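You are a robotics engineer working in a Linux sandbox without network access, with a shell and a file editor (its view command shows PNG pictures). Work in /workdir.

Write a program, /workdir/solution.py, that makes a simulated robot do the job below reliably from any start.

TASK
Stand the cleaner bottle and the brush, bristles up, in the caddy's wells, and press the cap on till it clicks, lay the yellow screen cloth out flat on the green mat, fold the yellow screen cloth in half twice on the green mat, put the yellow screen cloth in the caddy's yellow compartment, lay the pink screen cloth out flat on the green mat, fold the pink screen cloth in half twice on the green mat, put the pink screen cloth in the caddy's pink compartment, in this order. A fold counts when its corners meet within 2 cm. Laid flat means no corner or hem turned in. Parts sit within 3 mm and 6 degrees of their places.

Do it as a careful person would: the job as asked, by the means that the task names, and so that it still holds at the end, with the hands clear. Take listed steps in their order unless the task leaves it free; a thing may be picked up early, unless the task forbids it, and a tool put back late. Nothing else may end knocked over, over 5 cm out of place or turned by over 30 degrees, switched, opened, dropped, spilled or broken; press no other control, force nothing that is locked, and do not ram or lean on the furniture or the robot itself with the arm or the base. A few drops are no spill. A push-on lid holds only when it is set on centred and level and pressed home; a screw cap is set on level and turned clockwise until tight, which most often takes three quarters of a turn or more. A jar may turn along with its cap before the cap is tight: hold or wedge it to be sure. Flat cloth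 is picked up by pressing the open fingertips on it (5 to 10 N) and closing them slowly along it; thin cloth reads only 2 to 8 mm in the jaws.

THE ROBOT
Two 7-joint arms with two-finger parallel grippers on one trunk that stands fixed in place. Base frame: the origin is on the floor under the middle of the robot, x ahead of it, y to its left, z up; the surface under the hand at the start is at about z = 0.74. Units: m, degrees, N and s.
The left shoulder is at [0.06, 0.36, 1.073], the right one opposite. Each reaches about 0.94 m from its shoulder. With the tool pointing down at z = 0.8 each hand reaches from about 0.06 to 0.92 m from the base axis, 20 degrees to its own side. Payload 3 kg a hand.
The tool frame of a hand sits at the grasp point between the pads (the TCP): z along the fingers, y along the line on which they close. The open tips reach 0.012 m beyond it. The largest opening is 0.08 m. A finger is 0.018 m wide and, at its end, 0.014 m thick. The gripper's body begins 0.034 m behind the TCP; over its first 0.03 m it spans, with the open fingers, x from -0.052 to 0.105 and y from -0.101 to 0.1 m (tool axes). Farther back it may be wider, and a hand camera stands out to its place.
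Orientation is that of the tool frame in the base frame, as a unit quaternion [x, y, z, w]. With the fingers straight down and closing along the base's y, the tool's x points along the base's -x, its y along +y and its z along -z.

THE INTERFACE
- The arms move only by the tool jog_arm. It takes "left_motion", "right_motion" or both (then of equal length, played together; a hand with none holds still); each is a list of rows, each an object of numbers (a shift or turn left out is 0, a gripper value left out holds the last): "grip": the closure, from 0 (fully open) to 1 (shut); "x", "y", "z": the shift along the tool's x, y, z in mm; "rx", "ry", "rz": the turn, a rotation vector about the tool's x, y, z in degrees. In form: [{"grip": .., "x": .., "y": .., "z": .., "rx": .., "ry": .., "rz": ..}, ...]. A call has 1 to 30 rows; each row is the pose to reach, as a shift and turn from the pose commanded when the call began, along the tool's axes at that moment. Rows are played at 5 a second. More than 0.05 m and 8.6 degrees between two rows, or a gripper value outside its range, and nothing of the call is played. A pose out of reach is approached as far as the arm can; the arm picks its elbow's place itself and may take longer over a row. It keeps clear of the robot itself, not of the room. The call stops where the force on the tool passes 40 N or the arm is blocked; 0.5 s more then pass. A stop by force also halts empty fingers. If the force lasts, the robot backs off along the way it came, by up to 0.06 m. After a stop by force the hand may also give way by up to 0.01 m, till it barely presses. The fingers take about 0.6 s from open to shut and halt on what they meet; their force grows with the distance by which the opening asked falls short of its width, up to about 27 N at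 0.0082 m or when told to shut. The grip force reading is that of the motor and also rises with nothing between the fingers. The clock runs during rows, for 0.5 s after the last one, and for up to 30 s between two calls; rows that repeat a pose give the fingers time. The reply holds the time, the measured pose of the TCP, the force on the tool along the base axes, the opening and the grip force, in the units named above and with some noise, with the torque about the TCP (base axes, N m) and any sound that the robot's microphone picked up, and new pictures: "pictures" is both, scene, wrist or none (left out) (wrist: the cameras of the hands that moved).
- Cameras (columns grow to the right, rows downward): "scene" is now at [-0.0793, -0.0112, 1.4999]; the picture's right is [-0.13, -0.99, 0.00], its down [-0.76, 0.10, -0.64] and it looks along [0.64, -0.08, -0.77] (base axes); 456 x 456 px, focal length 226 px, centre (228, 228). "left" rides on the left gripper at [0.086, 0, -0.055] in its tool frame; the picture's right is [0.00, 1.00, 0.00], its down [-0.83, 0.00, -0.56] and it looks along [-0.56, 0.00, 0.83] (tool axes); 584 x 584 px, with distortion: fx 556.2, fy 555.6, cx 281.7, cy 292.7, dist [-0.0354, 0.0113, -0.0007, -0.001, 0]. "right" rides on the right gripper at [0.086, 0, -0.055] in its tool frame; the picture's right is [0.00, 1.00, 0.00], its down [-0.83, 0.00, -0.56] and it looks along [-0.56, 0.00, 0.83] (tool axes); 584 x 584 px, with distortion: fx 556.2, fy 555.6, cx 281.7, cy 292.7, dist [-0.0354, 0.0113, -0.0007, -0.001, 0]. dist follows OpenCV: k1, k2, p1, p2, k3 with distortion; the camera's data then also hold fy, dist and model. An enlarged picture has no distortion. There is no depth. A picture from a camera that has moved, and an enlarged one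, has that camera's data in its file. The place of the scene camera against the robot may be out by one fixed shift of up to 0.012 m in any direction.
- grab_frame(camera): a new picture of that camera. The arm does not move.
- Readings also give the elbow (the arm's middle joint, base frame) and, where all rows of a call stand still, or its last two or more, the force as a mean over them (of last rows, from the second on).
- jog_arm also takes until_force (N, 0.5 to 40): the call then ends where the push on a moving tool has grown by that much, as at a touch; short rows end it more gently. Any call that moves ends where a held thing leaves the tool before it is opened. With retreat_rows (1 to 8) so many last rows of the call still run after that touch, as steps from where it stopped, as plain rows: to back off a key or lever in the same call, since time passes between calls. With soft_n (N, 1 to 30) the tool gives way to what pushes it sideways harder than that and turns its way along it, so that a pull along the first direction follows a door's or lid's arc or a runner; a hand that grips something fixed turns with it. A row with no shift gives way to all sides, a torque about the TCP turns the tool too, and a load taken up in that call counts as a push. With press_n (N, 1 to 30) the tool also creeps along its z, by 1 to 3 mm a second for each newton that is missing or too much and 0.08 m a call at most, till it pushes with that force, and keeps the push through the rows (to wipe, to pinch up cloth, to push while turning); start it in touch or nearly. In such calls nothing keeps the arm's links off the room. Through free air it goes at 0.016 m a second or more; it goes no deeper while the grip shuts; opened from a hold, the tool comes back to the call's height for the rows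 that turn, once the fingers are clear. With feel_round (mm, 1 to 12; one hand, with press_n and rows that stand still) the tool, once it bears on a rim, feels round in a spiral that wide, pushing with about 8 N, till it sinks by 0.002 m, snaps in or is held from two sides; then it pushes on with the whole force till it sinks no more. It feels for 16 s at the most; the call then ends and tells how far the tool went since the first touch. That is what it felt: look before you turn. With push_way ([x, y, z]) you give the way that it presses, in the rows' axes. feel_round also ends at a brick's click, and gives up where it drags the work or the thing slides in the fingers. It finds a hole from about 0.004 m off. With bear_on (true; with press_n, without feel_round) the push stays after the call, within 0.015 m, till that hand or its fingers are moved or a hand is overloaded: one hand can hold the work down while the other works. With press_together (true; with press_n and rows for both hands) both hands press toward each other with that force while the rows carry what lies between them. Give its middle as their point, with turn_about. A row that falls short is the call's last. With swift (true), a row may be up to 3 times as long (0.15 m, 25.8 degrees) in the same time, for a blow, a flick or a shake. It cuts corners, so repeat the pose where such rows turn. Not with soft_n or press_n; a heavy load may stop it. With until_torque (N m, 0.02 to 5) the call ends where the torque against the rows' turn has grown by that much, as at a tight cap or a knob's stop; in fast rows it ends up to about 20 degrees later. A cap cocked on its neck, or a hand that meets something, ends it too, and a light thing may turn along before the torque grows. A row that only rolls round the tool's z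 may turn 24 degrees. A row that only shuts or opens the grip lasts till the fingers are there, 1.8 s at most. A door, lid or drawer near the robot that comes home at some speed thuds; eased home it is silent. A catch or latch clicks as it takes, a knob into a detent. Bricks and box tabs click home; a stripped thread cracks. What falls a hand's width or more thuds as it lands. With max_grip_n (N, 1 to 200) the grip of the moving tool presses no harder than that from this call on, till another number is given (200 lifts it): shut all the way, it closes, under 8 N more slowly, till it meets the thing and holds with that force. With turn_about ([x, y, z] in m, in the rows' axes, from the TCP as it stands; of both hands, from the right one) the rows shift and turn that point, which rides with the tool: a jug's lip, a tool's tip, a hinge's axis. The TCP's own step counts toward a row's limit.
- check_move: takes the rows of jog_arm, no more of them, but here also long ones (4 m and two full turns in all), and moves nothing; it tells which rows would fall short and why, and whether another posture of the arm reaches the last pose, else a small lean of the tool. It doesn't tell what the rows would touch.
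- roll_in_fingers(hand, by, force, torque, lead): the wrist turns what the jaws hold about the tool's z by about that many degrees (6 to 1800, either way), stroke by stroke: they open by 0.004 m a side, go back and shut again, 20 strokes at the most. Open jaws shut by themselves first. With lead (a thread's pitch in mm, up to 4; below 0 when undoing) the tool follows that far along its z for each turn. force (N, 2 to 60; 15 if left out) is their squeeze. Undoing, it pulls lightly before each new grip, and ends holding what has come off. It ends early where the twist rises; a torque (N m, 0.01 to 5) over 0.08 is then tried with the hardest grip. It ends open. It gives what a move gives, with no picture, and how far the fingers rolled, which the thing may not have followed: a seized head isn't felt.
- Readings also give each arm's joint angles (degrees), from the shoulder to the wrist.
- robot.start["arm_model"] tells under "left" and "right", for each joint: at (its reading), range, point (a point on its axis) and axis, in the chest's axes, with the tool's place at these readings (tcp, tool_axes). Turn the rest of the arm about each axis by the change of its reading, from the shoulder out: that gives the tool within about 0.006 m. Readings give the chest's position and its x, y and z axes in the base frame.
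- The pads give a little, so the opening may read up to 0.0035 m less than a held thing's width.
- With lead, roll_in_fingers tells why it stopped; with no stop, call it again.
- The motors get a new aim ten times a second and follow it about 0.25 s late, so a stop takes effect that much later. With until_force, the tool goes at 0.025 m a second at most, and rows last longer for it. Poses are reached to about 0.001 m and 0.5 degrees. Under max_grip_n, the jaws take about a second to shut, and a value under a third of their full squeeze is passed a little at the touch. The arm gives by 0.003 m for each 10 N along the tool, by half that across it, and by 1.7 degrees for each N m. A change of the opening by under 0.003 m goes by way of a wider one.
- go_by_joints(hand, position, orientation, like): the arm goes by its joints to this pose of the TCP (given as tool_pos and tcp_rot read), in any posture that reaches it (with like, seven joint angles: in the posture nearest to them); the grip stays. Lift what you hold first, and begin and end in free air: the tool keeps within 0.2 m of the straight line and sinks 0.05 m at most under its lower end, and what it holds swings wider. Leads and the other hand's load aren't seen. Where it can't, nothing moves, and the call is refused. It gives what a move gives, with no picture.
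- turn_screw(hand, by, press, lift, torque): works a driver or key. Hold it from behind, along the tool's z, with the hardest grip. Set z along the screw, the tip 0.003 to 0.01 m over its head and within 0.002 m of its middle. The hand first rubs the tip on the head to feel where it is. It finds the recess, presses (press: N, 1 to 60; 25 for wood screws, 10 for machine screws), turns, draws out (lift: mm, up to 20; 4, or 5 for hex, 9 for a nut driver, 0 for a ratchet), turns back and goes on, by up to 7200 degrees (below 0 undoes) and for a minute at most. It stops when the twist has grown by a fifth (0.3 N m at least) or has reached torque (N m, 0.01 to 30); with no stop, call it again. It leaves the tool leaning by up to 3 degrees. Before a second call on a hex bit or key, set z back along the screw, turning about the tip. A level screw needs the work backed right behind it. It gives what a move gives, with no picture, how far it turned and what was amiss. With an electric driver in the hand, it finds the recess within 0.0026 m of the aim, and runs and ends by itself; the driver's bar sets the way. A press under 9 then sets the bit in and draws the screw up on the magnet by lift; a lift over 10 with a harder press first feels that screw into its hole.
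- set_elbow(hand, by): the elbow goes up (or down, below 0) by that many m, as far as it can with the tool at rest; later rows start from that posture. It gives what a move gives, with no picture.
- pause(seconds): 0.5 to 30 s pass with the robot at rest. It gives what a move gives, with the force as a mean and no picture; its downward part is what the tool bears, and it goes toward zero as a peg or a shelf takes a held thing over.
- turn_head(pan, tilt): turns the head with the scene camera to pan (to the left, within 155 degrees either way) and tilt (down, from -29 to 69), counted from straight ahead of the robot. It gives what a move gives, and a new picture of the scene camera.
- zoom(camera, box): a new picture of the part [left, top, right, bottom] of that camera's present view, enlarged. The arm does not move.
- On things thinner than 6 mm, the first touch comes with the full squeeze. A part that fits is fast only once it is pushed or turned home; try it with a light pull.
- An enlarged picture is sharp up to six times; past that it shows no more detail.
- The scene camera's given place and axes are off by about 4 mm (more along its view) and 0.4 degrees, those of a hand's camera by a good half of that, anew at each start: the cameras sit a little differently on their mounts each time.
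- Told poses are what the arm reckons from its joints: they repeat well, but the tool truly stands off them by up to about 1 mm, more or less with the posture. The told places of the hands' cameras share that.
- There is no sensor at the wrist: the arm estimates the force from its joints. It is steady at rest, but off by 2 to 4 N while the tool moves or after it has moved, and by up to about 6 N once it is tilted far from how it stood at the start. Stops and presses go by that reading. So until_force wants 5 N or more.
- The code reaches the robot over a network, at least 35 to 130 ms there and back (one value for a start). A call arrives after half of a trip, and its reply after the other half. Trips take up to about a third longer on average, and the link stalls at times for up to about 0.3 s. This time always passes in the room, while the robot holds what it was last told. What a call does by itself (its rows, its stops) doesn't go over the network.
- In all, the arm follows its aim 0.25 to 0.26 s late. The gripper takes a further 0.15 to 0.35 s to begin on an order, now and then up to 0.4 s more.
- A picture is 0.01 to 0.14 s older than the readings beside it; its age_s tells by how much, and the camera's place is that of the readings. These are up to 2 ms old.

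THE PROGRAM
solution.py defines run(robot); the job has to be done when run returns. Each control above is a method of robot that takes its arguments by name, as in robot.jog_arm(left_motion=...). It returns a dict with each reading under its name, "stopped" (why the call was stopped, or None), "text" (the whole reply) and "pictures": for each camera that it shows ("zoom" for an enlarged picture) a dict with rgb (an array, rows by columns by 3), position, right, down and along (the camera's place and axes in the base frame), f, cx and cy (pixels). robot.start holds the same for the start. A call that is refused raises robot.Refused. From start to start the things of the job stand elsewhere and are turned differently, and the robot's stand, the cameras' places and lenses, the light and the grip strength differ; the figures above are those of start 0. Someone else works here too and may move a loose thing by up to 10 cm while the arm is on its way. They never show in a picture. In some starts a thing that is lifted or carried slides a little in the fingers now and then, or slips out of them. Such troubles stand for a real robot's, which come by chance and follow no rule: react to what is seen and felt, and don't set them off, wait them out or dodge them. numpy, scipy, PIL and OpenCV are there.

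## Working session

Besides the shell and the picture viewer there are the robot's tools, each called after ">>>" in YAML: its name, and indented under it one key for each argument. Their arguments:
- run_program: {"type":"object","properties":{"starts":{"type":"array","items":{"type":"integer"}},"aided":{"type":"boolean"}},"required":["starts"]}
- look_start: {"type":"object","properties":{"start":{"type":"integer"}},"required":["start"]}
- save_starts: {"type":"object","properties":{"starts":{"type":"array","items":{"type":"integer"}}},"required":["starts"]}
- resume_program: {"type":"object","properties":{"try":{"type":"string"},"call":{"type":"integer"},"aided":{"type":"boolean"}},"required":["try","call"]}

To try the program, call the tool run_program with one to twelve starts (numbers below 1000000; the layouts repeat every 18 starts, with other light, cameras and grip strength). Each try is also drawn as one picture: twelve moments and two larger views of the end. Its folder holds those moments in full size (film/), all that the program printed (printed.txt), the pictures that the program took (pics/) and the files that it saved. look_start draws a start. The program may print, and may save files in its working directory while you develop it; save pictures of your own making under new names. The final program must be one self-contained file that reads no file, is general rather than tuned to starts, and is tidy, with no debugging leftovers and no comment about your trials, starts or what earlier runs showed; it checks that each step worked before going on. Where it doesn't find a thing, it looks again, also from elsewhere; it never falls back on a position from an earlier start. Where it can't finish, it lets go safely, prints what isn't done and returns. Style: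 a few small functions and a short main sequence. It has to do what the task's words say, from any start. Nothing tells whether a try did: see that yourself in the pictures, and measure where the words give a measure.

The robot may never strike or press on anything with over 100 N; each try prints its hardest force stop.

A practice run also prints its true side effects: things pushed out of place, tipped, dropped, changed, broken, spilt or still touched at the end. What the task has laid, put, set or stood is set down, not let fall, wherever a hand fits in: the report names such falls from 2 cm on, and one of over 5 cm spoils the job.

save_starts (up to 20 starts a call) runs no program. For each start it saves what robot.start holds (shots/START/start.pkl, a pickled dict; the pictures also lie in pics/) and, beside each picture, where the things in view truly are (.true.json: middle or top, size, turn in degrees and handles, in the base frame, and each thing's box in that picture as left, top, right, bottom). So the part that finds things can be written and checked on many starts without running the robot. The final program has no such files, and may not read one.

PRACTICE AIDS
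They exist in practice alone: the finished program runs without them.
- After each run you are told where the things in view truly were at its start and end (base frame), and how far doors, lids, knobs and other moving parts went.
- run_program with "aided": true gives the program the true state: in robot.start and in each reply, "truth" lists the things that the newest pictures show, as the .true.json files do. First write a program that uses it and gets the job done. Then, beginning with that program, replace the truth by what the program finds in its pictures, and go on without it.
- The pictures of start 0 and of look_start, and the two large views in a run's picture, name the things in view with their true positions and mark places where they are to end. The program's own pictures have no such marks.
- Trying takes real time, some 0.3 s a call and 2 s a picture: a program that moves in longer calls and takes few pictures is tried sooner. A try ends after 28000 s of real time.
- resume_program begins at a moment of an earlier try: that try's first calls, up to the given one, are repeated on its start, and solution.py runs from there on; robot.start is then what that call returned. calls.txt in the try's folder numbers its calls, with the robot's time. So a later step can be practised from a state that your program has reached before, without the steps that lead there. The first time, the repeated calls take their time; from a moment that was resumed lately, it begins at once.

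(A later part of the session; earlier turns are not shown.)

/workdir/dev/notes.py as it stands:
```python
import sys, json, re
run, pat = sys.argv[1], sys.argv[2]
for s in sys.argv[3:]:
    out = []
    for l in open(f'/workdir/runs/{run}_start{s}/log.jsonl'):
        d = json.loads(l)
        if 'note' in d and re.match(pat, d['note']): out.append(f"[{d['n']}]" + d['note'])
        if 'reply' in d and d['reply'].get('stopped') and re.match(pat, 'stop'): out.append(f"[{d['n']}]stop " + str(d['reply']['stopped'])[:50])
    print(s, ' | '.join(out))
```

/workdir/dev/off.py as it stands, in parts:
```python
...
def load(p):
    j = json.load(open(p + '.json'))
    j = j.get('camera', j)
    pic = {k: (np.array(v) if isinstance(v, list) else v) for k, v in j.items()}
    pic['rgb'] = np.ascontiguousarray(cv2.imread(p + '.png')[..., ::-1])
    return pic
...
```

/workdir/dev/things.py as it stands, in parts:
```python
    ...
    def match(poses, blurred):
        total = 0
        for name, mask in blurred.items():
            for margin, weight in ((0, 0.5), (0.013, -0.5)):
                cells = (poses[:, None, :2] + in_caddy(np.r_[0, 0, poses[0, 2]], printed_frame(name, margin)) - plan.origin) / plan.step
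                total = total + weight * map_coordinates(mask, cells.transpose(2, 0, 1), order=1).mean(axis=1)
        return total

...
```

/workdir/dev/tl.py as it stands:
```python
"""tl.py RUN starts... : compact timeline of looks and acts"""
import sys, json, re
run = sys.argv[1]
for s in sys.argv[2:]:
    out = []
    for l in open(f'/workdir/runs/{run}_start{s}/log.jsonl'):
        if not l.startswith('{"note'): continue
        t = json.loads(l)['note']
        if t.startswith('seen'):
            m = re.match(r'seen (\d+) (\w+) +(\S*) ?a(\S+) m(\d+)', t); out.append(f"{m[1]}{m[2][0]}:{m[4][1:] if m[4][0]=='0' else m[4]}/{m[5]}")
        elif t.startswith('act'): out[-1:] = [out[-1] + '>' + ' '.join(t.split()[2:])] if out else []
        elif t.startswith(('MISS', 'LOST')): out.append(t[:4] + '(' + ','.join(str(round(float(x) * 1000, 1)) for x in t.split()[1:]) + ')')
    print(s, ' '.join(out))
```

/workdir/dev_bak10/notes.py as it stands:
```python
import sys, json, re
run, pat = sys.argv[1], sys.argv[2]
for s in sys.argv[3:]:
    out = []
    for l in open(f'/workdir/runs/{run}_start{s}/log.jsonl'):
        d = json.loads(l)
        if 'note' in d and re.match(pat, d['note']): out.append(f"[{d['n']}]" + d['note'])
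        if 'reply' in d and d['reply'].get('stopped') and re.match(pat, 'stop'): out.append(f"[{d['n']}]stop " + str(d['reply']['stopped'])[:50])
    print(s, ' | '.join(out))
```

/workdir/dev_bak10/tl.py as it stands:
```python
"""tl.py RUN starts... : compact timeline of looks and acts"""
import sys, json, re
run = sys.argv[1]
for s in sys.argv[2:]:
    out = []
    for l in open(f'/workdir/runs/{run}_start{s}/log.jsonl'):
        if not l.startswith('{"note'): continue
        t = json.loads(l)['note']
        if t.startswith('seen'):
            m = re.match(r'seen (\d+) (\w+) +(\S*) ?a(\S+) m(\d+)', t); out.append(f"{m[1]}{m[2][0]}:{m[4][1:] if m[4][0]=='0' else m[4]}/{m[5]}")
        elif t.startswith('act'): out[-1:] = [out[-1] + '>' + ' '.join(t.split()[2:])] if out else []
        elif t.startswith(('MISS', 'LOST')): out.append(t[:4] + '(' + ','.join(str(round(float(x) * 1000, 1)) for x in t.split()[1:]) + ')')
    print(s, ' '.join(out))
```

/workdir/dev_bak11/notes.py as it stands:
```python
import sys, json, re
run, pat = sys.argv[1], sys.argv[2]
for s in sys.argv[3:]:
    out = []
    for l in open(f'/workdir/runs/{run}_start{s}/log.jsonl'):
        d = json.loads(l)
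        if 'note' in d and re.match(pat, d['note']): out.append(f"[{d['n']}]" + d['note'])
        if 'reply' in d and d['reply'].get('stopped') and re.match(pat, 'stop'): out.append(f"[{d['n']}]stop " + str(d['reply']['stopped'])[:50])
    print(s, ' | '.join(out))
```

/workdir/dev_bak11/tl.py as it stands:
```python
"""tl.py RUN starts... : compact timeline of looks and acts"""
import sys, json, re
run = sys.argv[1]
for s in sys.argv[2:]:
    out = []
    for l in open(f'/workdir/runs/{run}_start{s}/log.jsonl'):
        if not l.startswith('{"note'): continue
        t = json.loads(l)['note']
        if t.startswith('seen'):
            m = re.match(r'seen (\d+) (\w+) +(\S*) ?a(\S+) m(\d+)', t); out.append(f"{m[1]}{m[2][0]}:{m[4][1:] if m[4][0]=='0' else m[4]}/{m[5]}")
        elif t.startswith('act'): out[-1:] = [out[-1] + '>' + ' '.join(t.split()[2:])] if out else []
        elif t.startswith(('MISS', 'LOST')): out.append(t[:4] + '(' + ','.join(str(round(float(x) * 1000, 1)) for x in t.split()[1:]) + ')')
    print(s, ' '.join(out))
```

```bash
cd /workdir; cat dev/cloth.py; cat dev/cam.py
```

```text
# ---------------------------------------------------------------- reading a cloth's outline

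SIZE = 0.295        # side of a cloth
SPAN = 0.056        # opening with which one layer is pinched up
STEP = 0.002        # spacing of an outline's points

Tip = namedtuple('Tip', 'index at edges runs corner')
Spot = namedtuple('Spot', 'at across shift')
Hold = namedtuple('Hold', 'worth spots body corner_hand length')


def area(ring):
    return cross(ring, np.roll(ring, -1, axis=0)).sum() / 2


def centre_of(ring):
    weights = cross(ring, np.roll(ring, -1, axis=0))
    return weights @ (ring + np.roll(ring, -1, axis=0)) / (3 * weights.sum())


def evened(outline):
    """The outline smoothed, counter-clockwise and in even steps."""
    ring = gaussian_filter1d(outline if area(outline) > 0 else outline[::-1], 1.5, axis=0, mode='wrap')
    ring = np.vstack([ring, ring[:1]])
    length = np.r_[0, np.cumsum(np.linalg.norm(np.diff(ring, axis=0), axis=1))]
    return np.array([np.interp(np.arange(0, length[-1], STEP), length, column) for column in ring.T]).T


def largest(plan, mask):
    """The outline of a mask's largest patch, if that is large enough for a cloth."""
    return next((evened(outline) for outline in plan.outlines(mask)[:1] if abs(area(outline)) > 0.003), None)


def depth_in(ring, point):
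    """How far a point lies inside an outline; below zero outside."""
    return cv2.pointPolygonTest(ring.astype(np.float32), (float(point[0]), float(point[1])), True)


def stretch_of(ring, first, last):
    way = 1 if last >= first else -1
    return ring[np.arange(first, last + way, way) % len(ring)]


def bow(part):
    """How far the points of a piece of outline lie to the left of its chord."""
    return cross(unit(part[-1] - part[0]), part - part[0])


def straight_run(ring, index, way):
    """How far the outline goes on from a tip without a marked bend."""
    for count in range(16, 220, 2):
        part = stretch_of(ring, index + 8 * way, index + count * way)
        turn = unit(part[-1] - part[-7]) @ unit(part[-1] - part[0])
        if abs(bow(part)).max() > 0.003 + 0.05 * count * STEP or (turn < 0.7 and abs(bow(part)).max() > 0.007):
            break
    return (count - 6) * STEP


def tips(ring):
    """The outline's convex points; corner tells from 0 to 1 how much one looks like a corner of the cloth."""
    def bend(count):
        before, after = ring - np.roll(ring, count, axis=0), np.roll(ring, -count, axis=0) - ring
        return np.degrees(np.arctan2(cross(before, after), (before * after).sum(axis=1)))
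    turn = (bend(6) + bend(11) + bend(16)) / 3
    found = []
    for i in np.flatnonzero((turn > 28) & (turn == maximum_filter1d(turn, 25, mode='wrap'))):
        sides = [stretch_of(ring, i + 9 * way, i + 30 * way) for way in (-1, 1)]
        edges = [unit(side[-1] - side[0]) for side in sides]
        angle = np.degrees(np.arccos(np.clip(edges[0] @ edges[1], -1, 1)))
        meet = sides[0][0] + edges[0] * cross(sides[1][0] - sides[0][0], edges[1]) / (cross(*edges) + 1e-9)
        crooked = sum(abs(bow(side)).max() for side in sides)
        corner = np.exp(-((angle - 90) / 24) ** 2 - (dist(meet, ring[i]) / 0.028) ** 2) / (1 + (crooked / 0.005) ** 2)
        found.append(Tip(i, meet if corner > 0.3 else ring[i], edges, [straight_run(ring, i, way) for way in (-1, 1)], corner))
    return found


def hem_spot(at, inward):
    """A pinch across a hem. The inner finger stands still and the outer one draws the hem towards it."""
    return Spot(at + inward * (SPAN / 2 + 0.01), heading(inward), inward * SPAN / 2)


def widened(spot, span):
    return Spot(spot.at + spot.shift * (span / SPAN - 1), spot.across, spot.shift * span / SPAN)


def corner_spot(tip, side):
    edge = tip.edges[side]
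    return hem_spot(tip.at + 0.014 * edge, perp(edge) * (1 if side else -1))


def edge_spot(ring, index):
    part = stretch_of(ring, index - 8, index + 8)
    return hem_spot(part[8], perp(unit(part[-1] - part[0])))


def tip_spots(tip):
    """Ways to take hold at a tip. Flat cloth only rises between fingers that close along its threads."""
    if tip.corner > 0.3:
        return [corner_spot(tip, side) for side in (0, 1)]
    inward = unit(tip.edges[0] + tip.edges[1])
    return [Spot(tip.at + 0.028 * inward, heading(inward) + 90, np.zeros(2))]


def by_hand(*spots):
    return dict(zip(SIDE, sorted(spots, key=lambda spot: -spot.at[1])))


def on_cloth(ring, spot):
    return depth_in(ring, spot.at + spot.shift * 1.2) > 0


def corner_holds(ring, found):
    """Two-hand holds at both corners of a hem."""
    for a, b in permutations([tip for tip in found if tip.corner > 0.12], 2):
        hem = stretch_of(ring, a.index, a.index + (b.index - a.index) % len(ring))
        length, waves = len(hem) * STEP, bow(hem)
        if 0.24 < length < SIZE + 0.035 and dist(a.at, b.at) > 0.2 and -0.022 < waves.min() and waves.max() < 0.045:
            first, second = corner_spot(a, 1), corner_spot(b, 0)
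            worth = 3 * np.sqrt(a.corner * b.corner) * np.exp(-((length - SIZE) / 0.05) ** 2) / (1 + np.ptp(waves) / 0.04)
            yield Hold(worth, by_hand(first, second), unit(first.shift + second.shift), None, SIZE - 0.028)


def hem_holds(ring, found):
    """Two-hand holds on a hem: at one of its corners, and as far along it as it lies open."""
    for tip, side in product(found, (0, 1)):
        first, way = corner_spot(tip, side), 2 * side - 1
        if tip.runs[side] < SIZE + 0.02 and on_cloth(ring, first):
            for reach in np.arange(min(tip.runs[side] - 0.025, 0.25), 0.115, -0.02):
                second = edge_spot(ring, tip.index + way * int(reach / STEP))
                spots = by_hand(first, second)
                hand = 'left' if spots['left'] is first else 'right'
                if on_cloth(ring, second):
                    yield Hold((0.1 + 0.9 * tip.corner) * (reach / 0.24) ** 1.5, spots, unit(first.shift), hand, reach)


def cross_holds(ring, found):
    """Two-hand holds at far ends. Opposite corners would only double the cloth into a triangle."""
    for a, b in permutations(found, 2):
        length = dist(a.at, b.at)
        seconds = tip_spots(b) if length < 0.36 else [edge_spot(ring, b.index + count) for count in (-40, 40)]
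        for first, second in product(tip_spots(a), seconds):
            if dist(first.at, second.at) > 0.2:
                yield Hold(min(length, 0.36) * (0.38 + 0.42 * a.corner) * (0.8 + 0.2 * b.corner), by_hand(first, second), None, None, 0.34)


def quad(ring):
    """Corners, counter-clockwise, of the four straight sides that fit an outline."""
    box = cv2.boxPoints(cv2.minAreaRect(ring.astype(np.float32))).astype(float)
    box = box if area(box) > 0 else box[::-1]
    lines = []
    for a, b in zip(box, np.roll(box, -1, axis=0)):
        along = unit(b - a)
        part, depth = (ring - a) @ along / dist(a, b), cross(along, ring - a)
        near = ring[(part > 0.1) & (part < 0.9) & (depth < 0.4 * abs(cross(along, box - a)).max())]
        near = near if len(near) > 5 else np.array([a, b])
        lines.append(cv2.fitLine(near.astype(np.float32) * 1000, cv2.DIST_L1, 0, 0.01, 0.001).ravel())
    return np.array([(p[2:] + p[:2] * cross(q[2:] - p[2:], q[:2]) / (cross(p[:2], q[:2]) + 1e-6)) / 1000
                     for p, q in zip(np.roll(lines, 1, axis=0), lines)])


def corners_of(ring):
    """The corners of a four-sided outline, each where the edges close by it meet."""
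    found = [tip.at for tip in tips(ring) if tip.corner > 0.3]
    return np.array([next((at for at in found if dist(at, corner) < 0.012), corner) for corner in quad(ring)])


def side_lengths(corners):
    return np.linalg.norm(np.roll(corners, -1, axis=0) - corners, axis=1)


def misfit(ring, corners):
    """How far an outline strays from a four-sided figure, a missing corner included."""
    stray = max(abs(depth_in(corners, point)) for point in ring[::2])
    return max(stray, *(np.linalg.norm(ring - corner, axis=1).min() for corner in corners))


def has_shape(ring, short, long, under, stray=0.016):
    """Whether an outline is a rectangle of that size. A layer that sticks out adds to a side, a pleat takes from it."""
    if ring is None:
        return False
    corners = quad(ring)
    sides = side_lengths(corners).reshape(2, 2)
    excess = sides[:, np.argsort(sides.sum(axis=0))] - (short, long)
    return misfit(ring, corners) < stray and -under < excess.min() and excess.max() < 0.013


# ---------------------------------------------------------------- pictures

def axes(pic):
    return np.array([pic['right'], pic['down'], pic['along']])


def lens(pic):
    matrix = np.array([[pic['f'], 0, pic['cx'] - 0.5], [0, pic.get('fy') or pic['f'], pic['cy'] - 0.5], [0, 0, 1]])
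    return matrix, np.array(pic['dist'] if pic.get('dist') is not None else [0] * 5, float)


def project(pic, points):
    """Pixels of points of the base frame; those far outside the view are put just outside it."""
    local = (np.reshape(points, (-1, 3)) - pic['position']) @ axes(pic).T
    flat = np.clip(local[:, :2] / np.maximum(local[:, 2:], 1e-3), -1.5, 1.5)
    return cv2.projectPoints(np.c_[flat, np.ones(len(flat))], np.zeros(3), np.zeros(3), *lens(pic))[0][:, 0]


def on_plane(pic, pixels, z):
    flat = cv2.undistortPoints(np.reshape(pixels, (-1, 1, 2)).astype(float), *lens(pic))[:, 0]
    rays = np.c_[flat, np.ones(len(flat))] @ axes(pic)
    return (pic['position'] + rays * (z - pic['position'][2]) / rays[:, 2:])[:, :2]


class Plan:
    """A picture redrawn as seen from straight above, true to scale at height z; rows run along x, columns along y."""

    def __init__(self, pic, centre, half, z=TABLE, step=0.001):
        self.origin, self.step = np.asarray(centre[:2]) - half, step
        size = int(2 * half / step)
        coarse = np.arange(0, size + 8, 8) * step
        grid = np.stack(np.meshgrid(coarse + self.origin[0], coarse + self.origin[1], z, indexing='ij'), axis=-1)
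        pixels = project(pic, grid).reshape(len(coarse), len(coarse), 2).astype(np.float32)
        pixels = cv2.warpAffine(pixels, np.eye(2, 3) * 8, (size, size))
        self.rgb = cv2.remap(pic['rgb'], pixels, None, cv2.INTER_LINEAR)

    def points(self, pixels):
        return np.reshape(pixels, (-1, 2))[:, ::-1] * self.step + self.origin

    def pixels(self, points):
        return np.round((np.reshape(points, (-1, 2)) - self.origin) / self.step)[:, ::-1].astype(np.int32)

    def outlines(self, mask):
        """The outlines of a mask, the largest first."""
        found = cv2.findContours(mask, cv2.RETR_EXTERNAL, cv2.CHAIN_APPROX_NONE)[0]
        return [self.points(c) for c in sorted(found, key=cv2.contourArea, reverse=True)]


def colour(rgb, name):
    r, g, b = cv2.split(cv2.GaussianBlur(rgb.astype(np.float32), (0, 0), 0.9) + 1)
    rg, rb, bg = (r - g) / (r + g), (r - b) / (r + b), (b - g) / (b + g)
    mask = {'yellow': (rg > -0.06) & (rg < 0.2) & (rb > 0.16) & (bg < -0.11) & (r > 25),
            'pink': (rg > 0.09) & (bg > -0.04) & (r > 25),
            'wood': (rg > 0.08) & (rg < 0.22) & (bg < -0.08) & (bg > -0.3) & (r > 25) & (r < 165),
            'green': (rg < -0.1) & (bg < -0.02),
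            'blue': (rb < -0.15) & (bg > 0.07)}[name]
    return mask.astype(np.uint8)


def disc(size):
    return cv2.getStructuringElement(cv2.MORPH_ELLIPSE, (size, size))


def mat_marks(plan):
    """The mat's ruling with the shading taken out, and where the bare mat is."""
    grey = np.log(plan.rgb.astype(np.float32) @ [0.5, 0.3, 0.2] + 8)
    marks = cv2.GaussianBlur(grey, (0, 0), 1.3) - cv2.GaussianBlur(grey, (0, 0), 5)
    bare = cv2.erode(colour(cv2.medianBlur(plan.rgb, 7), 'green'), np.ones((41, 41), np.uint8))
    return np.clip(100 + marks * 1000, 0, 255).astype(np.uint8), bare


def mount_effect(pic, points):
    """How points seen on the table shift with a shift and a turn of the camera along its own axes."""
    rays = np.c_[points, np.full(len(points), TABLE)] - pic['position']
    moves = np.concatenate([np.tile(axes(pic), (len(rays), 1, 1)), np.cross(axes(pic), rays[:, None])], axis=1)
    return (moves - rays[:, None] * moves[..., 2:] / rays[:, None, 2:])[..., :2].transpose(0, 2, 1)


def mount_errors(views, centre):
    """The errors of the hand cameras' mounts that make all views (hand, picture) of the mat agree."""
    plans = [Plan(pic, centre, 0.25) for _, pic in views]
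    marks = [mat_marks(plan) for plan in plans]
    effects, misses = [np.zeros((0, 12))], [np.zeros(0)]
    for i, j in combinations(range(len(views)), 2):
        first = cv2.goodFeaturesToTrack(marks[i][0], 40, 0.1, 30, mask=marks[i][1] & marks[j][1], blockSize=9)
        if first is None:
            continue
        second = cv2.calcOpticalFlowPyrLK(marks[i][0], marks[j][0], first, None, winSize=(25, 25), maxLevel=1)[0]
        a, b = plans[i].points(first), plans[j].points(second)
        effect = np.zeros((len(a), 2, 2, 6))
        effect[:, :, int(views[i][0] == 'right')] += mount_effect(views[i][1], a)
        effect[:, :, int(views[j][0] == 'right')] -= mount_effect(views[j][1], b)
        effects.append(effect.reshape(-1, 12))
        misses.append((b - a).ravel())
    spread = np.tile(np.repeat([0.002, 0.004], 3), 2)
    effect, miss = np.vstack(effects) * spread, np.concatenate(misses)
    errors = np.zeros(12)
    for scale in (0.004, 0.002, 0.001, 0.0007):
        weight = 1 / (1 + ((effect @ errors - miss) / scale) ** 2) / 0.002 ** 2
        errors = np.linalg.solve(effect.T * weight @ effect + np.eye(12), effect.T * weight @ miss)
    return dict(zip(SIDE, (errors * spread).reshape(2, 6)))


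def corrected(pic, error):
    turned = Rot.from_rotvec(error[3:] @ axes(pic)).apply(axes(pic))
    return {**pic, 'position': pic['position'] + error[:3] @ axes(pic), **dict(zip(('right', 'down', 'along'), turned))}
```

```bash
cd /workdir; python3 dev/tl.py 085 108 121 124 109 122 2>&1 | fold -w 220; python3 dev/notes.py 085 'LOST|MISS|gap|DONE' 115 118 | cut -c1-200
```

```text
108 0p:.26/61>aside 1y:.21/34>drag 2y:.27/66>h0.1N 3y:.49/43>h0.8F 4y:.98/8>fold1 5y:.51/8>fold2 6y:.27/9>take 7y:.30/14>stowed 8p:.26/61>drag 9p:.39/55>x0.1 10p:.51/34>h0.2F MISS(3.6,0.8) 11p:.51/35>h0.2F 12p:.91/26>tur
n81 13p:.88/18>h0.8F LOST(0.0,2.1) 14p:.36/51>x0.2 15p:.34/26>h0.4F 16p:.41/55>x0.1 17p:.42/52>drag 18p:.39/137>x0.1 19p:.34/28>drag 20p:.30/39>x0.1 MISS(3.1,0.0) 21p:.30/43>x0.1 22p:.45/58>h1.0F 23p:.97/16>c1.8F 24p:1.0
0/14>c2.5F 25p:.97/13>c2.0F 26p:.98/12>turn92 27p:.95/14>c1.7F 28p:.98/12>turn-89 29p:.93/12>c2.3F 30p:1.00/13>turn92 31p:.87/18>c1.4F 32p:.94/16>drag 33p:.30/101>x0.2 34p:.38/58>h0.2F 35p:.52/43>h0.6N 36p:.81/30>turn-91
 37p:.77/37>h0.8F 38p:.99/16>c2.1F 39p:.96/16>c2.1F 40p:.96/16>turn91 41p:.85/27>c1.0F
121 0p:.27/40>drag 1p:.12/22>aside 2y:.21/35>drag 3y:.46/58>x0.2 MISS(3.8,0.0) 4y:.49/112>h0.5N 5y:.47/72>h0.7F 6y:.93/16>turn-168 7y:.85/18>h0.8F 8y:.96/17>turn-99 9y:.75/28>h0.3N 10y:.87/16>c1.3F 11y:.81/10>c2.0N 12y:.
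81/13>c2.4F 13y:.81/5>c2.0N 14y:.85/8>drag 15y:.36/37>x0.1 16y:.41/27>drag 17y:.27/152>x0.1 18y:.29/73>h0.2N 19y:.41/98>h0.9F MISS(2.9,0.0) 20y:.39/34>h0.8F 21y:.41/169>drag MISS(0.0) 22y:.41/48>c1.2N 23y:.68/31>c1.3N 24
y:.86/21>c1.1F 25y:.92/15>turn177 26y:.70/31>h0.8N 27y:.82/25>c2.5F 28y:.80/10>c1.8N 29y:.92/18>turn-92 30y:.77/27>h0.7N 31y:.60/49>turn72 32y:.58/50>h0.6N 33y:.58/45>drag 34y:.35/88>x0.1 35y:.34/53>drag 36y:.40/37>x0.1 
37y:.34/72>drag 38y:.32/33>x0.1 39y:.32/55>drag 40y:.35/125>x0.1 41y:.34/288>drag
124 0p:.27/48>drag 1p:.19/27>aside 2y:.21/34>drag 3y:.35/71>c0.4N LOST(4.9,0.0) 4y:.31/67>x0.2 MISS(14.2,0.0) 5y:.27/47>h0.4N 6y:.42/25>h0.4N 7y:.51/23>c2.0F 8y:1.01/5>fold1 9y:.51/5>fold2 10y:.27/8>take 11y:.33/5>stowed
 12p:.19/26>drag 13p:.35/44>x0.2 14p:.43/12>h0.9F 15p:.53/68>x0.1 MISS(8.5,0.0) 16p:.56/62>h0.6F 17p:.39/33>h0.4N 18p:.48/72>h0.5F 19p:.69/20>turn-91 20p:.66/57>h0.5F 21p:.65/23>c0.6N 22p:.76/20>turn-83 23p:.75/36>c2.0F 
24p:.98/7>fold1 25p:.51/9>fold2 MISS(2.9) 26p:.50/9>fold2 MISS(3.2) 27p:.50/9>fold2 28p:.27/13> 29p:.27/13>h0.3F 30p:.25/15>drag 31p:.37/78>drag 32p:.43/65>x0.2 MISS(0.0,3.1) 33p:.42/81>x0.2 MISS(4.1,0.0) 34p:.39/75>h0.1
N 35p:.46/63>h0.3F 36p:.68/40>turn-103 37p:.61/32>c0.7F 38p:1.00/8>fold1 39p:.50/7>fold2
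109 0p:.30/36>drag 1p:.19/28>aside 2y:.21/35>drag 3y:.31/29>drag 4y:.38/300>h0.3F 5y:.40/327>x0.2 6y:.43/82>h0.4F 7y:.70/35>c0.8N 8y:.99/19>turn177 9y:.80/30>c1.3F 10y:1.01/5>fold1 LOST(2.6,2.6) 11y:.33/79>x0.2 12y:.40/8
3>c0.7F 13y:.58/76>h0.4N 14y:.62/71>turn88 15y:.57/48>c1.7F 16y:.99/10>turn91 17y:.88/21>h1.0F 18y:.97/9>fold1 19y:.52/7>fold2 20y:.27/7>take 21y:.33/9>stowed 22p:.19/28>drag 23p:.28/23>drag 24p:.52/50>h0.8N 25p:.69/16>t
urn89 26p:.68/20>c2.4F 27p:.98/7>fold1 28p:.51/5>fold2 29p:.26/3>take 30p:.31/28>stowed
122 0p:.37/31>aside 1y:.21/37>drag 2y:.34/24>drag 3y:.30/81>h0.3F 4y:.34/324>h0.1N 5y:.52/79>c1.0F 6y:.99/6>fold1 7y:.51/8>fold2 8y:.26/5>take 9y:.29/9>stowed 10p:.37/31>drag 11p:.44/69>x0.2 12p:.41/31>drag 13p:.35/44>h0
.5N 14p:.61/39>h0.7F 15p:.85/51>turn-91 16p:.70/26>c1.3F 17p:.85/5>turn93 18p:.76/23>c2.3F 19p:.98/5>c1.8F 20p:1.01/6>fold1 21p:.51/4>fold2 22p:.26/5>take 23p:.29/13>stowed
115 [4]DONE finding the mat and the  13 | [14]DONE standing the bottle in i 31 | [24]DONE standing the brush in it 51 | [33]DONE pressing the cap on 70 | [72]gap 0.197 0.256 run 0.28 0.0 0.0046 | [72]
118 [4]DONE finding the mat and the  13 | [15]DONE standing the bottle in i 33 | [25]DONE standing the brush in it 54 | [33]DONE pressing the cap on 71 | [52]gap 0.188 0.272 run 0.24 0.0019 0.0036 | [
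```

```bash
cd /workdir; cat dev/showlog.py; cat dev/seq.py; cat dev/sn.py; cat dev/v0b.py; ls runs/085_start115 | head -50; cat runs/085_start115/printed.txt | tail -30
```

```text
import sys, json
f = sys.argv[1]; a = int(sys.argv[2]) if len(sys.argv) > 2 else 0; b = int(sys.argv[3]) if len(sys.argv) > 3 else 99999
J = len(sys.argv) > 4
for l in open(f + '/log.jsonl'):
    d = json.loads(l)
    if not a <= d['n'] <= b: continue
    if 'note' in d: print('   #', d['note'][:230]); continue
    r = d['reply']; s = f"{d['n']} {d['call'][:5]} t={r.get('time','')}"
    for h in ('left', 'right'):
        if h + '_motion' in d['args'] or d['args'].get('hand') == h:
            if h + '_tool_pos' in r: s += f" {h[0].upper()}{r[h+'_tool_pos']} w={r[h+'_width']*1000:.1f} g={r[h+'_finger_force']} F={r[h+'_ft_force']}".replace(', ', ',') + (str([round(x) for x in r[h+'_joint angles']]) if J else '')
    if r.get('stopped'): s += ' STOP ' + r['stopped'][11:110]
    for k in r:
        if 'sound' in k or 'hear' in k: s += f' {k}={r[k]}'
    print(s)
import sys, glob, cv2, numpy as np, re
run, size, first, count = sys.argv[1], int(sys.argv[2]), int(sys.argv[3]), int(sys.argv[4])
rows = []
for s in sys.argv[5:]:
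    row = []
    for i in range(first, first + count):
        im = cv2.imread(f'/workdir/runs/{run}_start{s}/o{i}.jpg') if glob.glob(f'/workdir/runs/{run}_start{s}/o{i}.jpg') else None
        im = np.zeros((size, size, 3), np.uint8) if im is None else cv2.resize(im, (size, size), interpolation=cv2.INTER_AREA)
        cv2.putText(im, f'{s}.{i}', (2, 13), 0, 0.45, (255, 255, 0), 1); row.append(im)
    rows.append(np.hstack(row))
cv2.imwrite('/workdir/view/a.png', np.vstack(rows))
"""sn.py RUN cols start:first:last ... : snaps side by side"""
import sys, os, cv2, numpy as np
run, cols, ims = sys.argv[1], int(sys.argv[2]), []
for a in sys.argv[3:]:
    s, i, j = map(int, a.split(':'))
    for k in range(i, j + 1):
        f = f'/workdir/runs/{run}_start{s}/s{k}.png'
        if os.path.exists(f):
            ims.append(cv2.resize(cv2.imread(f), (222, 147), interpolation=cv2.INTER_AREA)); cv2.putText(ims[-1], f'{s}.{k}', (2, 142), 0, 0.45, (255, 255, 0), 1)
ims += [np.zeros_like(ims[0])] * (-len(ims) % cols)
cv2.imwrite('/workdir/view/a.png', np.vstack([np.hstack(ims[i:i + cols]) for i in range(0, len(ims), cols)]))

P = dict(cap=1250, snaps=1, skip=('down', 'up', 'over', 'laid'))
def vary(robot): pass
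calls.txt
film
film.png
log.jsonl
o0.jpg
o1.jpg
o2.jpg
o3.jpg
o4.jpg
o5.jpg
pics
printed.txt
ring0.npy
ring1.npy
ring2.npy
ring3.npy
ring4.npy
ring5.npy
solution.py
Stopped: the yellow cloth is not to be found. Not done: folding the yellow cloth and putting it away; folding the pink cloth and putting it away
```

```bash
cd /workdir; python3 dev/showlog.py runs/085_start115 62 110 | cut -c1-250; python3 dev/seq.py 085 230 0 6 115
```

```text
62 jog_a t=143.7 L[0.4788,0.3792,0.7627] w=2.2 g=22.1 F=[-0.9,-1.4,1.7]
63 jog_a t=145.1 L[0.4788,0.3792,0.7623] w=60.1 g=0.2 F=[-0.5,-0.4,1.0]
64 jog_a t=146.1 L[0.4797,0.3791,0.8321] w=60.1 g=0.1 F=[-0.8,0.8,0.0]
65 jog_a t=149.0 L[0.4794,0.1055,1.1689] w=80.0 g=0.1 F=[1.0,0.9,-0.5] R[0.5294,-0.261,1.0299] w=80.0 g=0.0 F=[-0.6,1.4,0.5]
66 jog_a t=150.6 L[0.466,0.2096,1.2294] w=80.0 g=0.0 F=[0.5,0.1,-0.1] R[0.5306,-0.261,1.0307] w=80.0 g=0.0 F=[-0.6,1.5,-1.1]
   # shape 4 yellow 0.25 [19, 33, 116, 129, 134, 147] [105, 164, 326, 127] 68
   # seen 4 yellow 0.25 a0.23 m68 [[0.503, 0.181, 0.744], [0.499, 0.163, 0.741], [0.493, 0.292, 0.776], [0.486, 0.309, 0.749]] [0.10499999672174454, 0.164000004529953, 0.32600000500679016, 0.12700000405311584] 151
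   # act 4 x0.1
67 jog_a t=154.2 L[0.4553,0.3928,0.8227] w=55.9 g=0.1 F=[-1.1,-2.6,0.6] R[0.4948,0.1925,0.8222] w=55.9 g=0.0 F=[-1.7,0.9,0.7]
68 jog_a t=155.9 L[0.4548,0.3934,0.7608] w=55.9 g=0.3 F=[-0.5,-0.5,1.3] R[0.4945,0.1927,0.7606] w=55.9 g=0.1 F=[-0.8,1.3,0.4]
69 jog_a t=159.4 L[0.4385,0.3813,0.7543] w=14.9 g=11.6 F=[1.7,2.6,7.3] R[0.4958,0.1933,0.7538] w=12.3 g=1.5 F=[-1.4,1.9,6.1]
70 jog_a t=161.7 L[0.4369,0.3804,0.7813] w=13.5 g=17.8 F=[-0.1,-0.8,0.0] R[0.4948,0.1924,0.7807] w=4.6 g=21.3 F=[-1.1,0.7,0.3]
71 jog_a t=165.6 L[0.7089,0.2508,1.0918] w=13.5 g=18.0 F=[-0.6,1.3,-0.9] R[0.7079,0.0594,1.0878] w=4.6 g=21.7 F=[-0.2,0.9,0.0]
72 jog_a t=168.1 L[0.7196,0.2777,1.0939] w=0.0 g=33.2 F=[0.6,1.3,-0.2] R[0.7184,0.0219,1.0919] w=4.6 g=21.1 F=[0.2,0.1,-1.2] STOP row 10 (left hand): the held thing left the tool; the commanded pose is now the measured one
   # gap 0.197 0.256 run 0.28 0.0 0.0046
   # LOST 0.0 0.0046
73 jog_a t=168.8 L[0.7199,0.2779,1.1001] w=0.0 g=33.3 F=[0.2,0.0,-1.7] R[0.7186,0.0219,1.1005] w=4.6 g=22.1 F=[-1.4,1.3,-1.2]
74 jog_a t=171.1 L[0.5303,0.3001,1.03] w=0.0 g=33.5 F=[-0.9,0.3,1.1]
75 jog_a t=174.1 R[0.5593,0.1878,1.1009] w=4.6 g=21.3 F=[-1.5,1.1,-1.7]
76 jog_a t=175.6 L[0.5298,0.3008,1.0299] w=0.0 g=33.2 F=[0.1,0.6,0.5]
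77 jog_a t=176.4 R[0.5594,0.1878,1.1007] w=4.6 g=21.4 F=[-0.6,1.1,-1.4]
78 go_by t=179.4 R[0.53,-0.2611,1.0298] w=4.6 g=21.8 F=[-0.9,1.2,-1.2]
79 jog_a t=180.3 L[0.5299,0.3013,1.1] w=0.0 g=33.2 F=[-0.6,-0.6,-0.1] R[0.5304,-0.2609,1.1006] w=4.6 g=21.1 F=[-0.2,0.5,-0.3]
80 jog_a t=181.3 L[0.5303,0.3003,1.0298] w=0.0 g=33.3 F=[-0.8,0.5,1.5]
81 jog_a t=184.1 R[0.5042,0.1658,1.099] w=4.6 g=21.2 F=[-1.7,0.1,-1.1]
82 jog_a t=184.8 L[0.5304,0.2999,1.0299] w=0.0 g=33.3 F=[-0.8,1.4,0.5]
83 jog_a t=185.6 R[0.5038,0.1657,1.0986] w=4.6 g=21.0 F=[-1.1,0.4,-1.3]
84 go_by t=188.1 R[0.5299,-0.2613,1.0302] w=4.6 g=21.3 F=[-1.1,1.3,-0.2]
85 jog_a t=189.1 L[0.5301,0.2998,1.1004] w=0.0 g=33.4 F=[-1.8,-0.2,-0.3] R[0.5301,-0.2611,1.0998] w=4.6 g=21.3 F=[0.5,0.1,-1.4]
86 jog_a t=190.0 L[0.5297,0.3003,1.0298] w=0.0 g=33.0 F=[-1.2,0.1,2.1]
87 jog_a t=192.9 R[0.5038,0.1643,1.0987] w=4.6 g=21.8 F=[-0.7,1.7,-1.4]
88 jog_a t=193.7 L[0.5296,0.3,1.0298] w=0.0 g=33.5 F=[-1.3,0.9,0.1]
89 jog_a t=194.5 R[0.5038,0.1642,1.0986] w=4.6 g=21.5 F=[-0.7,0.6,-1.0]
90 go_by t=196.9 R[0.5297,-0.2616,1.0298] w=4.6 g=21.2 F=[-0.8,1.8,-0.4]
91 jog_a t=198.1 R[0.5298,-0.2613,1.0298] w=59.5 g=0.0 F=[-1.5,0.5,-0.1]
92 jog_a t=199.7 R[0.5297,-0.2613,0.8334] w=59.5 g=0.1 F=[-0.8,2.0,-0.1]
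93 jog_a t=201.8 L[0.5,0.0762,1.1688] w=79.6 g=0.1 F=[0.3,0.9,0.2] R[0.5299,-0.2607,1.0303] w=79.6 g=0.2 F=[-2.1,0.0,-0.5]
94 jog_a t=204.0 L[0.6598,0.2849,1.2302] w=79.6 g=0.0 F=[-0.2,1.6,-0.3] R[0.53,-0.2606,1.0303] w=79.6 g=0.0 F=[-1.1,2.8,0.1]
95 jog_a t=205.8 L[0.4803,0.2855,1.2286] w=79.6 g=0.1 F=[0.8,2.3,0.5] R[0.5307,-0.2608,1.0299] w=79.6 g=0.0 F=[0.4,1.5,-0.3]
96 jog_a t=208.3 L[0.6097,-0.0024,1.23] w=79.6 g=0.0 F=[0.7,0.6,2.2] R[0.5299,-0.2614,1.0298] w=79.6 g=0.1 F=[0.2,1.1,-0.4]
97 jog_a t=210.7 L[0.4802,-0.0251,1.2288] w=79.6 g=0.1 F=[0.8,0.0,0.6] R[0.5299,-0.2612,1.0298] w=79.6 g=0.1 F=[-0.7,0.5,-0.2]
98 jog_a t=213.1 L[0.5314,0.2997,1.0304] w=79.6 g=0.1 F=[-0.2,-1.6,1.9]
99 jog_a t=214.9 R[0.5217,-0.2458,1.1233] w=79.6 g=0.1 F=[-0.2,0.3,-0.1]
   # shape 5 yellow 0.21 [43, 66, 74, 84, 111, 141] [175, 145, 108, 121] 22
   # seen 5 yellow 0.21 a0.21 m22 [[0.492, -0.277, 0.745], [0.517, -0.328, 0.778], [0.426, -0.225, 0.745], [0.531, -0.26, 0.752]] [0.17499999701976776, 0.14499999582767487, 0.1080000028014183, 0.12099999934434891] 215
   # act 5 fetch
100 jog_a t=216.8 R[0.4992,-0.2051,0.8924] w=59.5 g=0.1 F=[-0.2,2.8,-0.8]
101 jog_a t=218.0 R[0.5003,-0.205,0.7673] w=60.0 g=1.6 F=[2.3,0.3,3.5]
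102 jog_a t=222.4 R[0.5002,-0.2057,0.7644] w=13.5 g=11.2 F=[0.5,0.7,2.9]
103 jog_a t=225.1 R[0.4996,-0.2063,0.7695] w=9.9 g=18.5 F=[-0.8,0.7,-3.0]
104 jog_a t=227.3 L[0.5309,0.3003,1.0992] w=79.6 g=0.0 F=[0.6,-0.5,0.2] R[0.4999,-0.2063,1.1002] w=5.6 g=20.2 F=[-0.3,-0.2,-1.2]
105 jog_a t=228.3 L[0.5294,0.3,1.0299] w=79.6 g=0.1 F=[0.3,0.6,2.6]
106 jog_a t=231.0 R[0.499,0.1576,1.0999] w=5.6 g=20.1 F=[-0.8,0.5,-2.2]
107 jog_a t=231.7 L[0.5297,0.2998,1.0299] w=79.6 g=0.0 F=[-0.4,0.3,1.7]
108 jog_a t=232.6 R[0.4991,0.1575,1.0999] w=5.6 g=19.8 F=[0.1,0.0,-1.2]
109 go_by t=235.0 R[0.5301,-0.2598,1.0301] w=5.6 g=20.2 F=[-1.7,0.9,-0.2]
110 jog_a t=236.0 L[0.5291,0.3009,1.1001] w=79.6 g=0.1 F=[1.6,1.3,-0.3] R[0.5295,-0.2596,1.1001] w=5.6 g=19.8 F=[-0.9,0.7,-1.0]
```

View /workdir/runs/085_start115/film.png

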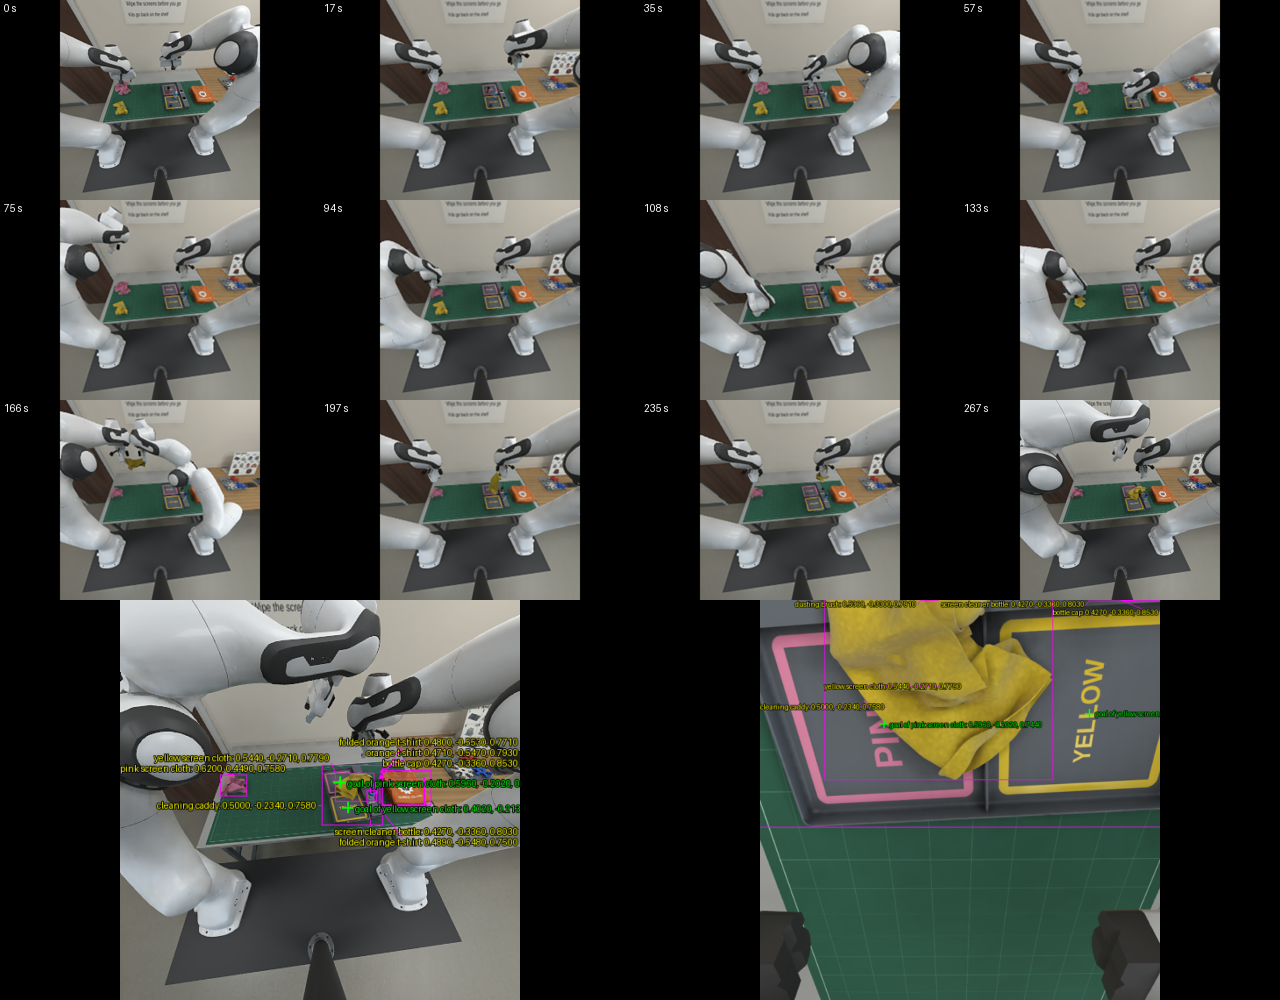

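```bash
cd /workdir; cat > dev/seq2.py <<'EOF'
import sys, glob, cv2, numpy as np
run, size, cols = sys.argv[1], int(sys.argv[2]), int(sys.argv[3])
ims = []
for a in sys.argv[4:]:
    s, i, j = map(int, a.split(':'))
    for k in range(i, j + 1):
        im = cv2.imread(f'/workdir/runs/{run}_start{s}/o{k}.jpg') if glob.glob(f'/workdir/runs/{run}_start{s}/o{k}.jpg') else None
        if im is None: continue
        im = cv2.resize(im, (size, size), interpolation=cv2.INTER_AREA)
        cv2.putText(im, f'{s}.{k}', (2, size - 4), 0, 0.45, (255, 255, 0), 1); ims.append(im)
ims += [np.zeros_like(ims[0])] * (-len(ims) % cols)
cv2.imwrite('/workdir/view/a.png', np.vstack([np.hstack(ims[i:i + cols]) for i in range(0, len(ims), cols)]))
EOF
python3 dev/seq2.py 085 260 5 108:22:32 108:38:41; cat dev/logger.py | head -120
```

```text
import json as _json, time as _time
class Logged:
    """Development wrapper: writes every call and reply to log.jsonl."""
    def __init__(self, robot):
        self._r = robot; self.start = robot.start; self.Refused = robot.Refused
        self._f = open('log.jsonl', 'w'); self._n = 0; self._t = 0; self.last_truth = robot.start.get('truth')
    def note(self, *a):
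        self._f.write(_json.dumps({'note': ' '.join(str(x) for x in a), 'n': self._n}) + '\n'); self._f.flush()
    def __getattr__(self, name):
        fn = getattr(self._r, name)
        def call(**kw):
            if self._t > P['cap']: P['cap'] = 1e9; raise Failed('time cap')
            r = fn(**kw); self._t = r.get('time', self._t)
            self._n += 1
            if r.get('truth'): self.last_truth = r['truth']
            d = {k: v for k, v in r.items() if k not in ('pictures', 'truth', 'arm_model')}
            if r.get('truth'): d['truth'] = [t for t in r['truth'] if 'shirt' not in t['name']]
            a = {k: (v if not k.endswith('_motion') else [len(v), v[-1]]) for k, v in kw.items()}
            self._f.write(_json.dumps({'n': self._n, 'call': name, 'args': a, 'reply': d, 'pics': list(r.get('pictures') or {})}, default=lambda o: np.asarray(o).tolist()) + '\n'); self._f.flush()
            return r
        return call

def layout(robot):
    L = {0: [0.689, -0.432], 1: [0.597, -0.235], 2: [0.675, -0.334], 3: [0.591, -0.241], 4: [0.638, -0.298], 5: [0.726, -0.244], 6: [0.636, -0.284], 7: [0.521, -0.233], 8: [0.7, -0.334], 9: [0.605, -0.295], 10: [0.677, -0.184], 11: [0.591, -0.297], 12: [0.635, -0.235], 13: [0.727, -0.235], 14: [0.576, -0.256], 15: [0.693, -0.237], 16: [0.58, -0.187], 17: [0.58, -0.352]}
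    c = [a for a in robot.start['truth'] if a['name'] == 'cleaning caddy'][0]['centre'][:2]
    return min(L, key=lambda i: abs(L[i][0] - c[0]) + abs(L[i][1] - c[1]))
```

View /workdir/view/a.png

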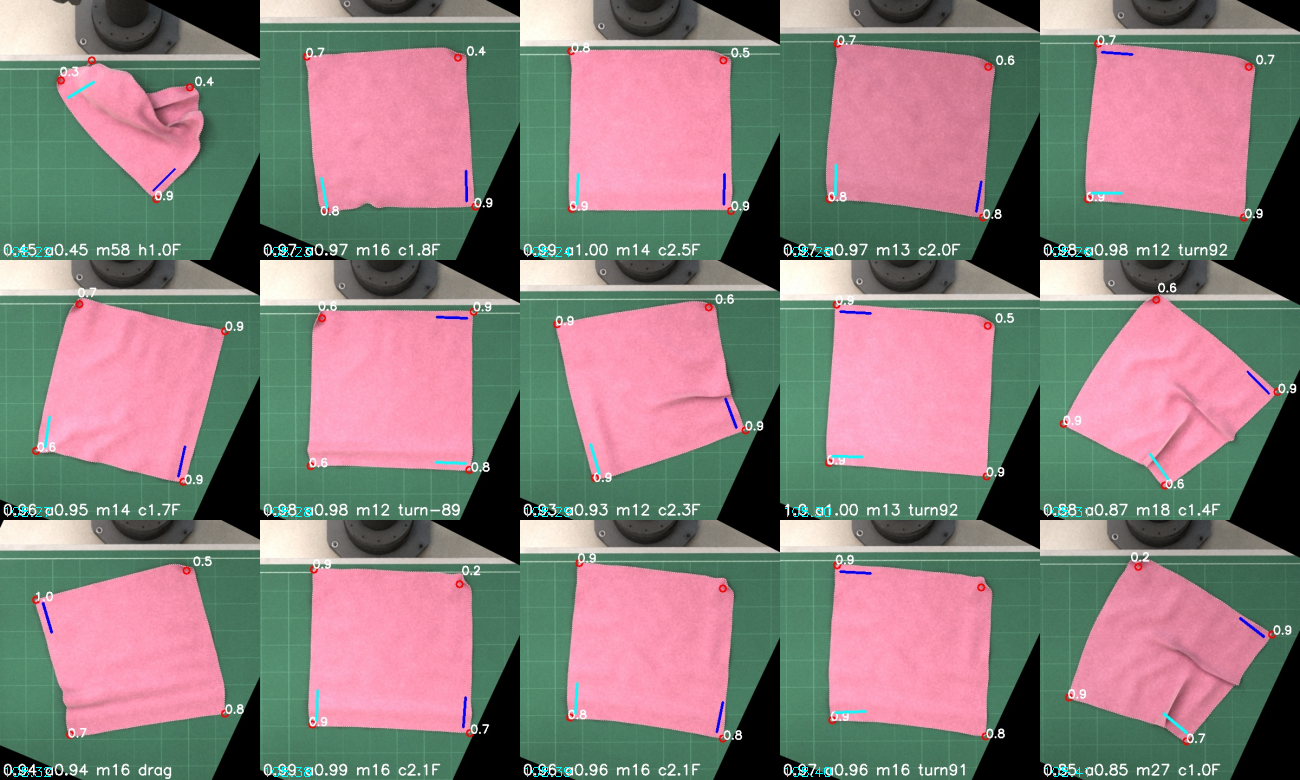

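```bash
cd /workdir; python3 - <<'EOF'
import json,re,cv2,numpy as np
for l in open('runs/085_start108/log.jsonl'):
    d=json.loads(l)
    if 'note' in d and re.match(r'seen (2[2-9]|3[0-2]|3[7-9]|4)\b',d['note']): print(d['n'],d['note'][:175])
ims=[]
for k in (23,24,25,26,28,30,38,39,40):
    im=cv2.imread(f'runs/085_start108/o{k}.jpg'); r=np.load(f'runs/085_start108/ring{k}.npy')
    h=im.shape[0]
    c=im[int(h*0.12):int(h*0.42), int(h*0.6):int(h*0.9)] if k!=28 else im[int(h*0.12):int(h*0.42), int(h*0.1):int(h*0.4)]
    ims.append(cv2.resize(c,(260,260),interpolation=cv2.INTER_CUBIC))
ims.append(ims[0]*0)
cv2.imwrite('view/b.png',np.vstack([np.hstack(ims[:5]),np.hstack(ims[5:])]))
EOF
python3 dev/seq2.py 085 216 6 121:5:14 121:22:35
```

```text
67 seen 4 yellow 0.98 a0.98 m8 [[0.708, -0.159, 0.741], [0.421, -0.118, 0.741], [0.461, 0.165, 0.741], [0.741, 0.132, 0.741]] [0.2919999957084656, 0.29600000381469727, 0.28700000
265 seen 22 pink 0.45 a0.45 m58 [[0.407, -0.077, 0.741], [0.444, -0.134, 0.754], [0.663, 0.042, 0.741], [0.457, 0.104, 0.756]] [0.16599999368190765, 0.3630000054836273, 0.20200000
276 seen 23 pink 0.97 a0.97 m16 [[0.469, -0.165, 0.742], [0.751, -0.131, 0.754], [0.746, 0.146, 0.741], [0.471, 0.114, 0.76]] [0.2939999997615814, 0.2800000011920929, 0.2890000045
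287 seen 24 pink 0.99 a1.00 m14 [[0.416, -0.146, 0.741], [0.707, -0.145, 0.751], [0.711, 0.149, 0.741], [0.433, 0.135, 0.76]] [0.28999999165534973, 0.29499998688697815, 0.30199998
300 seen 25 pink 0.97 a0.97 m13 [[0.426, -0.126, 0.741], [0.713, -0.141, 0.75], [0.747, 0.142, 0.741], [0.469, 0.152, 0.759]] [0.2840000092983246, 0.29499998688697815, 0.293000012
311 seen 26 pink 0.98 a0.98 m12 [[0.423, -0.132, 0.741], [0.71, -0.151, 0.75], [0.744, 0.137, 0.741], [0.466, 0.146, 0.759]] [0.2879999876022339, 0.2980000078678131, 0.29199999570
317 seen 27 pink 0.96 a0.95 m14 [[0.694, -0.17, 0.741], [0.751, 0.102, 0.75], [0.473, 0.179, 0.741], [0.423, -0.09, 0.759]] [0.28700000047683716, 0.2849999964237213, 0.28999999165
328 seen 28 pink 0.98 a0.98 m12 [[0.704, -0.148, 0.741], [0.711, 0.145, 0.75], [0.419, 0.153, 0.741], [0.431, -0.127, 0.76]] [0.2840000092983246, 0.3009999990463257, 0.29399999976
336 seen 29 pink 0.93 a0.93 m12 [[0.469, -0.177, 0.741], [0.753, -0.107, 0.75], [0.665, 0.171, 0.741], [0.438, 0.103, 0.76]] [0.29499998688697815, 0.30300000309944153, 0.286000013
347 seen 30 pink 1.0 a1.00 m13 [[0.415, -0.133, 0.741], [0.707, -0.147, 0.75], [0.732, 0.144, 0.741], [0.454, 0.146, 0.76]] [0.29600000381469727, 0.29899999499320984, 0.2949999868
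353 seen 31 pink 0.88 a0.87 m18 [[0.635, -0.179, 0.741], [0.749, 0.008, 0.751], [0.576, 0.216, 0.741], [0.406, -0.008, 0.759]] [0.30399999022483826, 0.24400000274181366, 0.2549999
364 seen 32 pink 0.94 a0.94 m16 [[0.499, -0.207, 0.741], [0.748, -0.144, 0.75], [0.709, 0.142, 0.741], [0.445, 0.071, 0.76]] [0.2980000078678131, 0.2630000114440918, 0.29499998688
422 seen 37 pink 0.78 a0.77 m37 [[0.524, -0.199, 0.741], [0.718, -0.082, 0.753], [0.677, 0.15, 0.741], [0.472, 0.023, 0.741]] [0.28200000524520874, 0.25, 0.25600001215934753, 0.28
433 seen 38 pink 0.99 a0.99 m16 [[0.417, -0.129, 0.741], [0.703, -0.132, 0.752], [0.719, 0.159, 0.741], [0.444, 0.14, 0.755]] [0.28999999165534973, 0.3019999861717224, 0.291999995
444 seen 39 pink 0.96 a0.96 m16 [[0.425, -0.131, 0.741], [0.71, -0.148, 0.749], [0.749, 0.134, 0.741], [0.472, 0.134, 0.756]] [0.28299999237060547, 0.29600000381469727, 0.29199999
```

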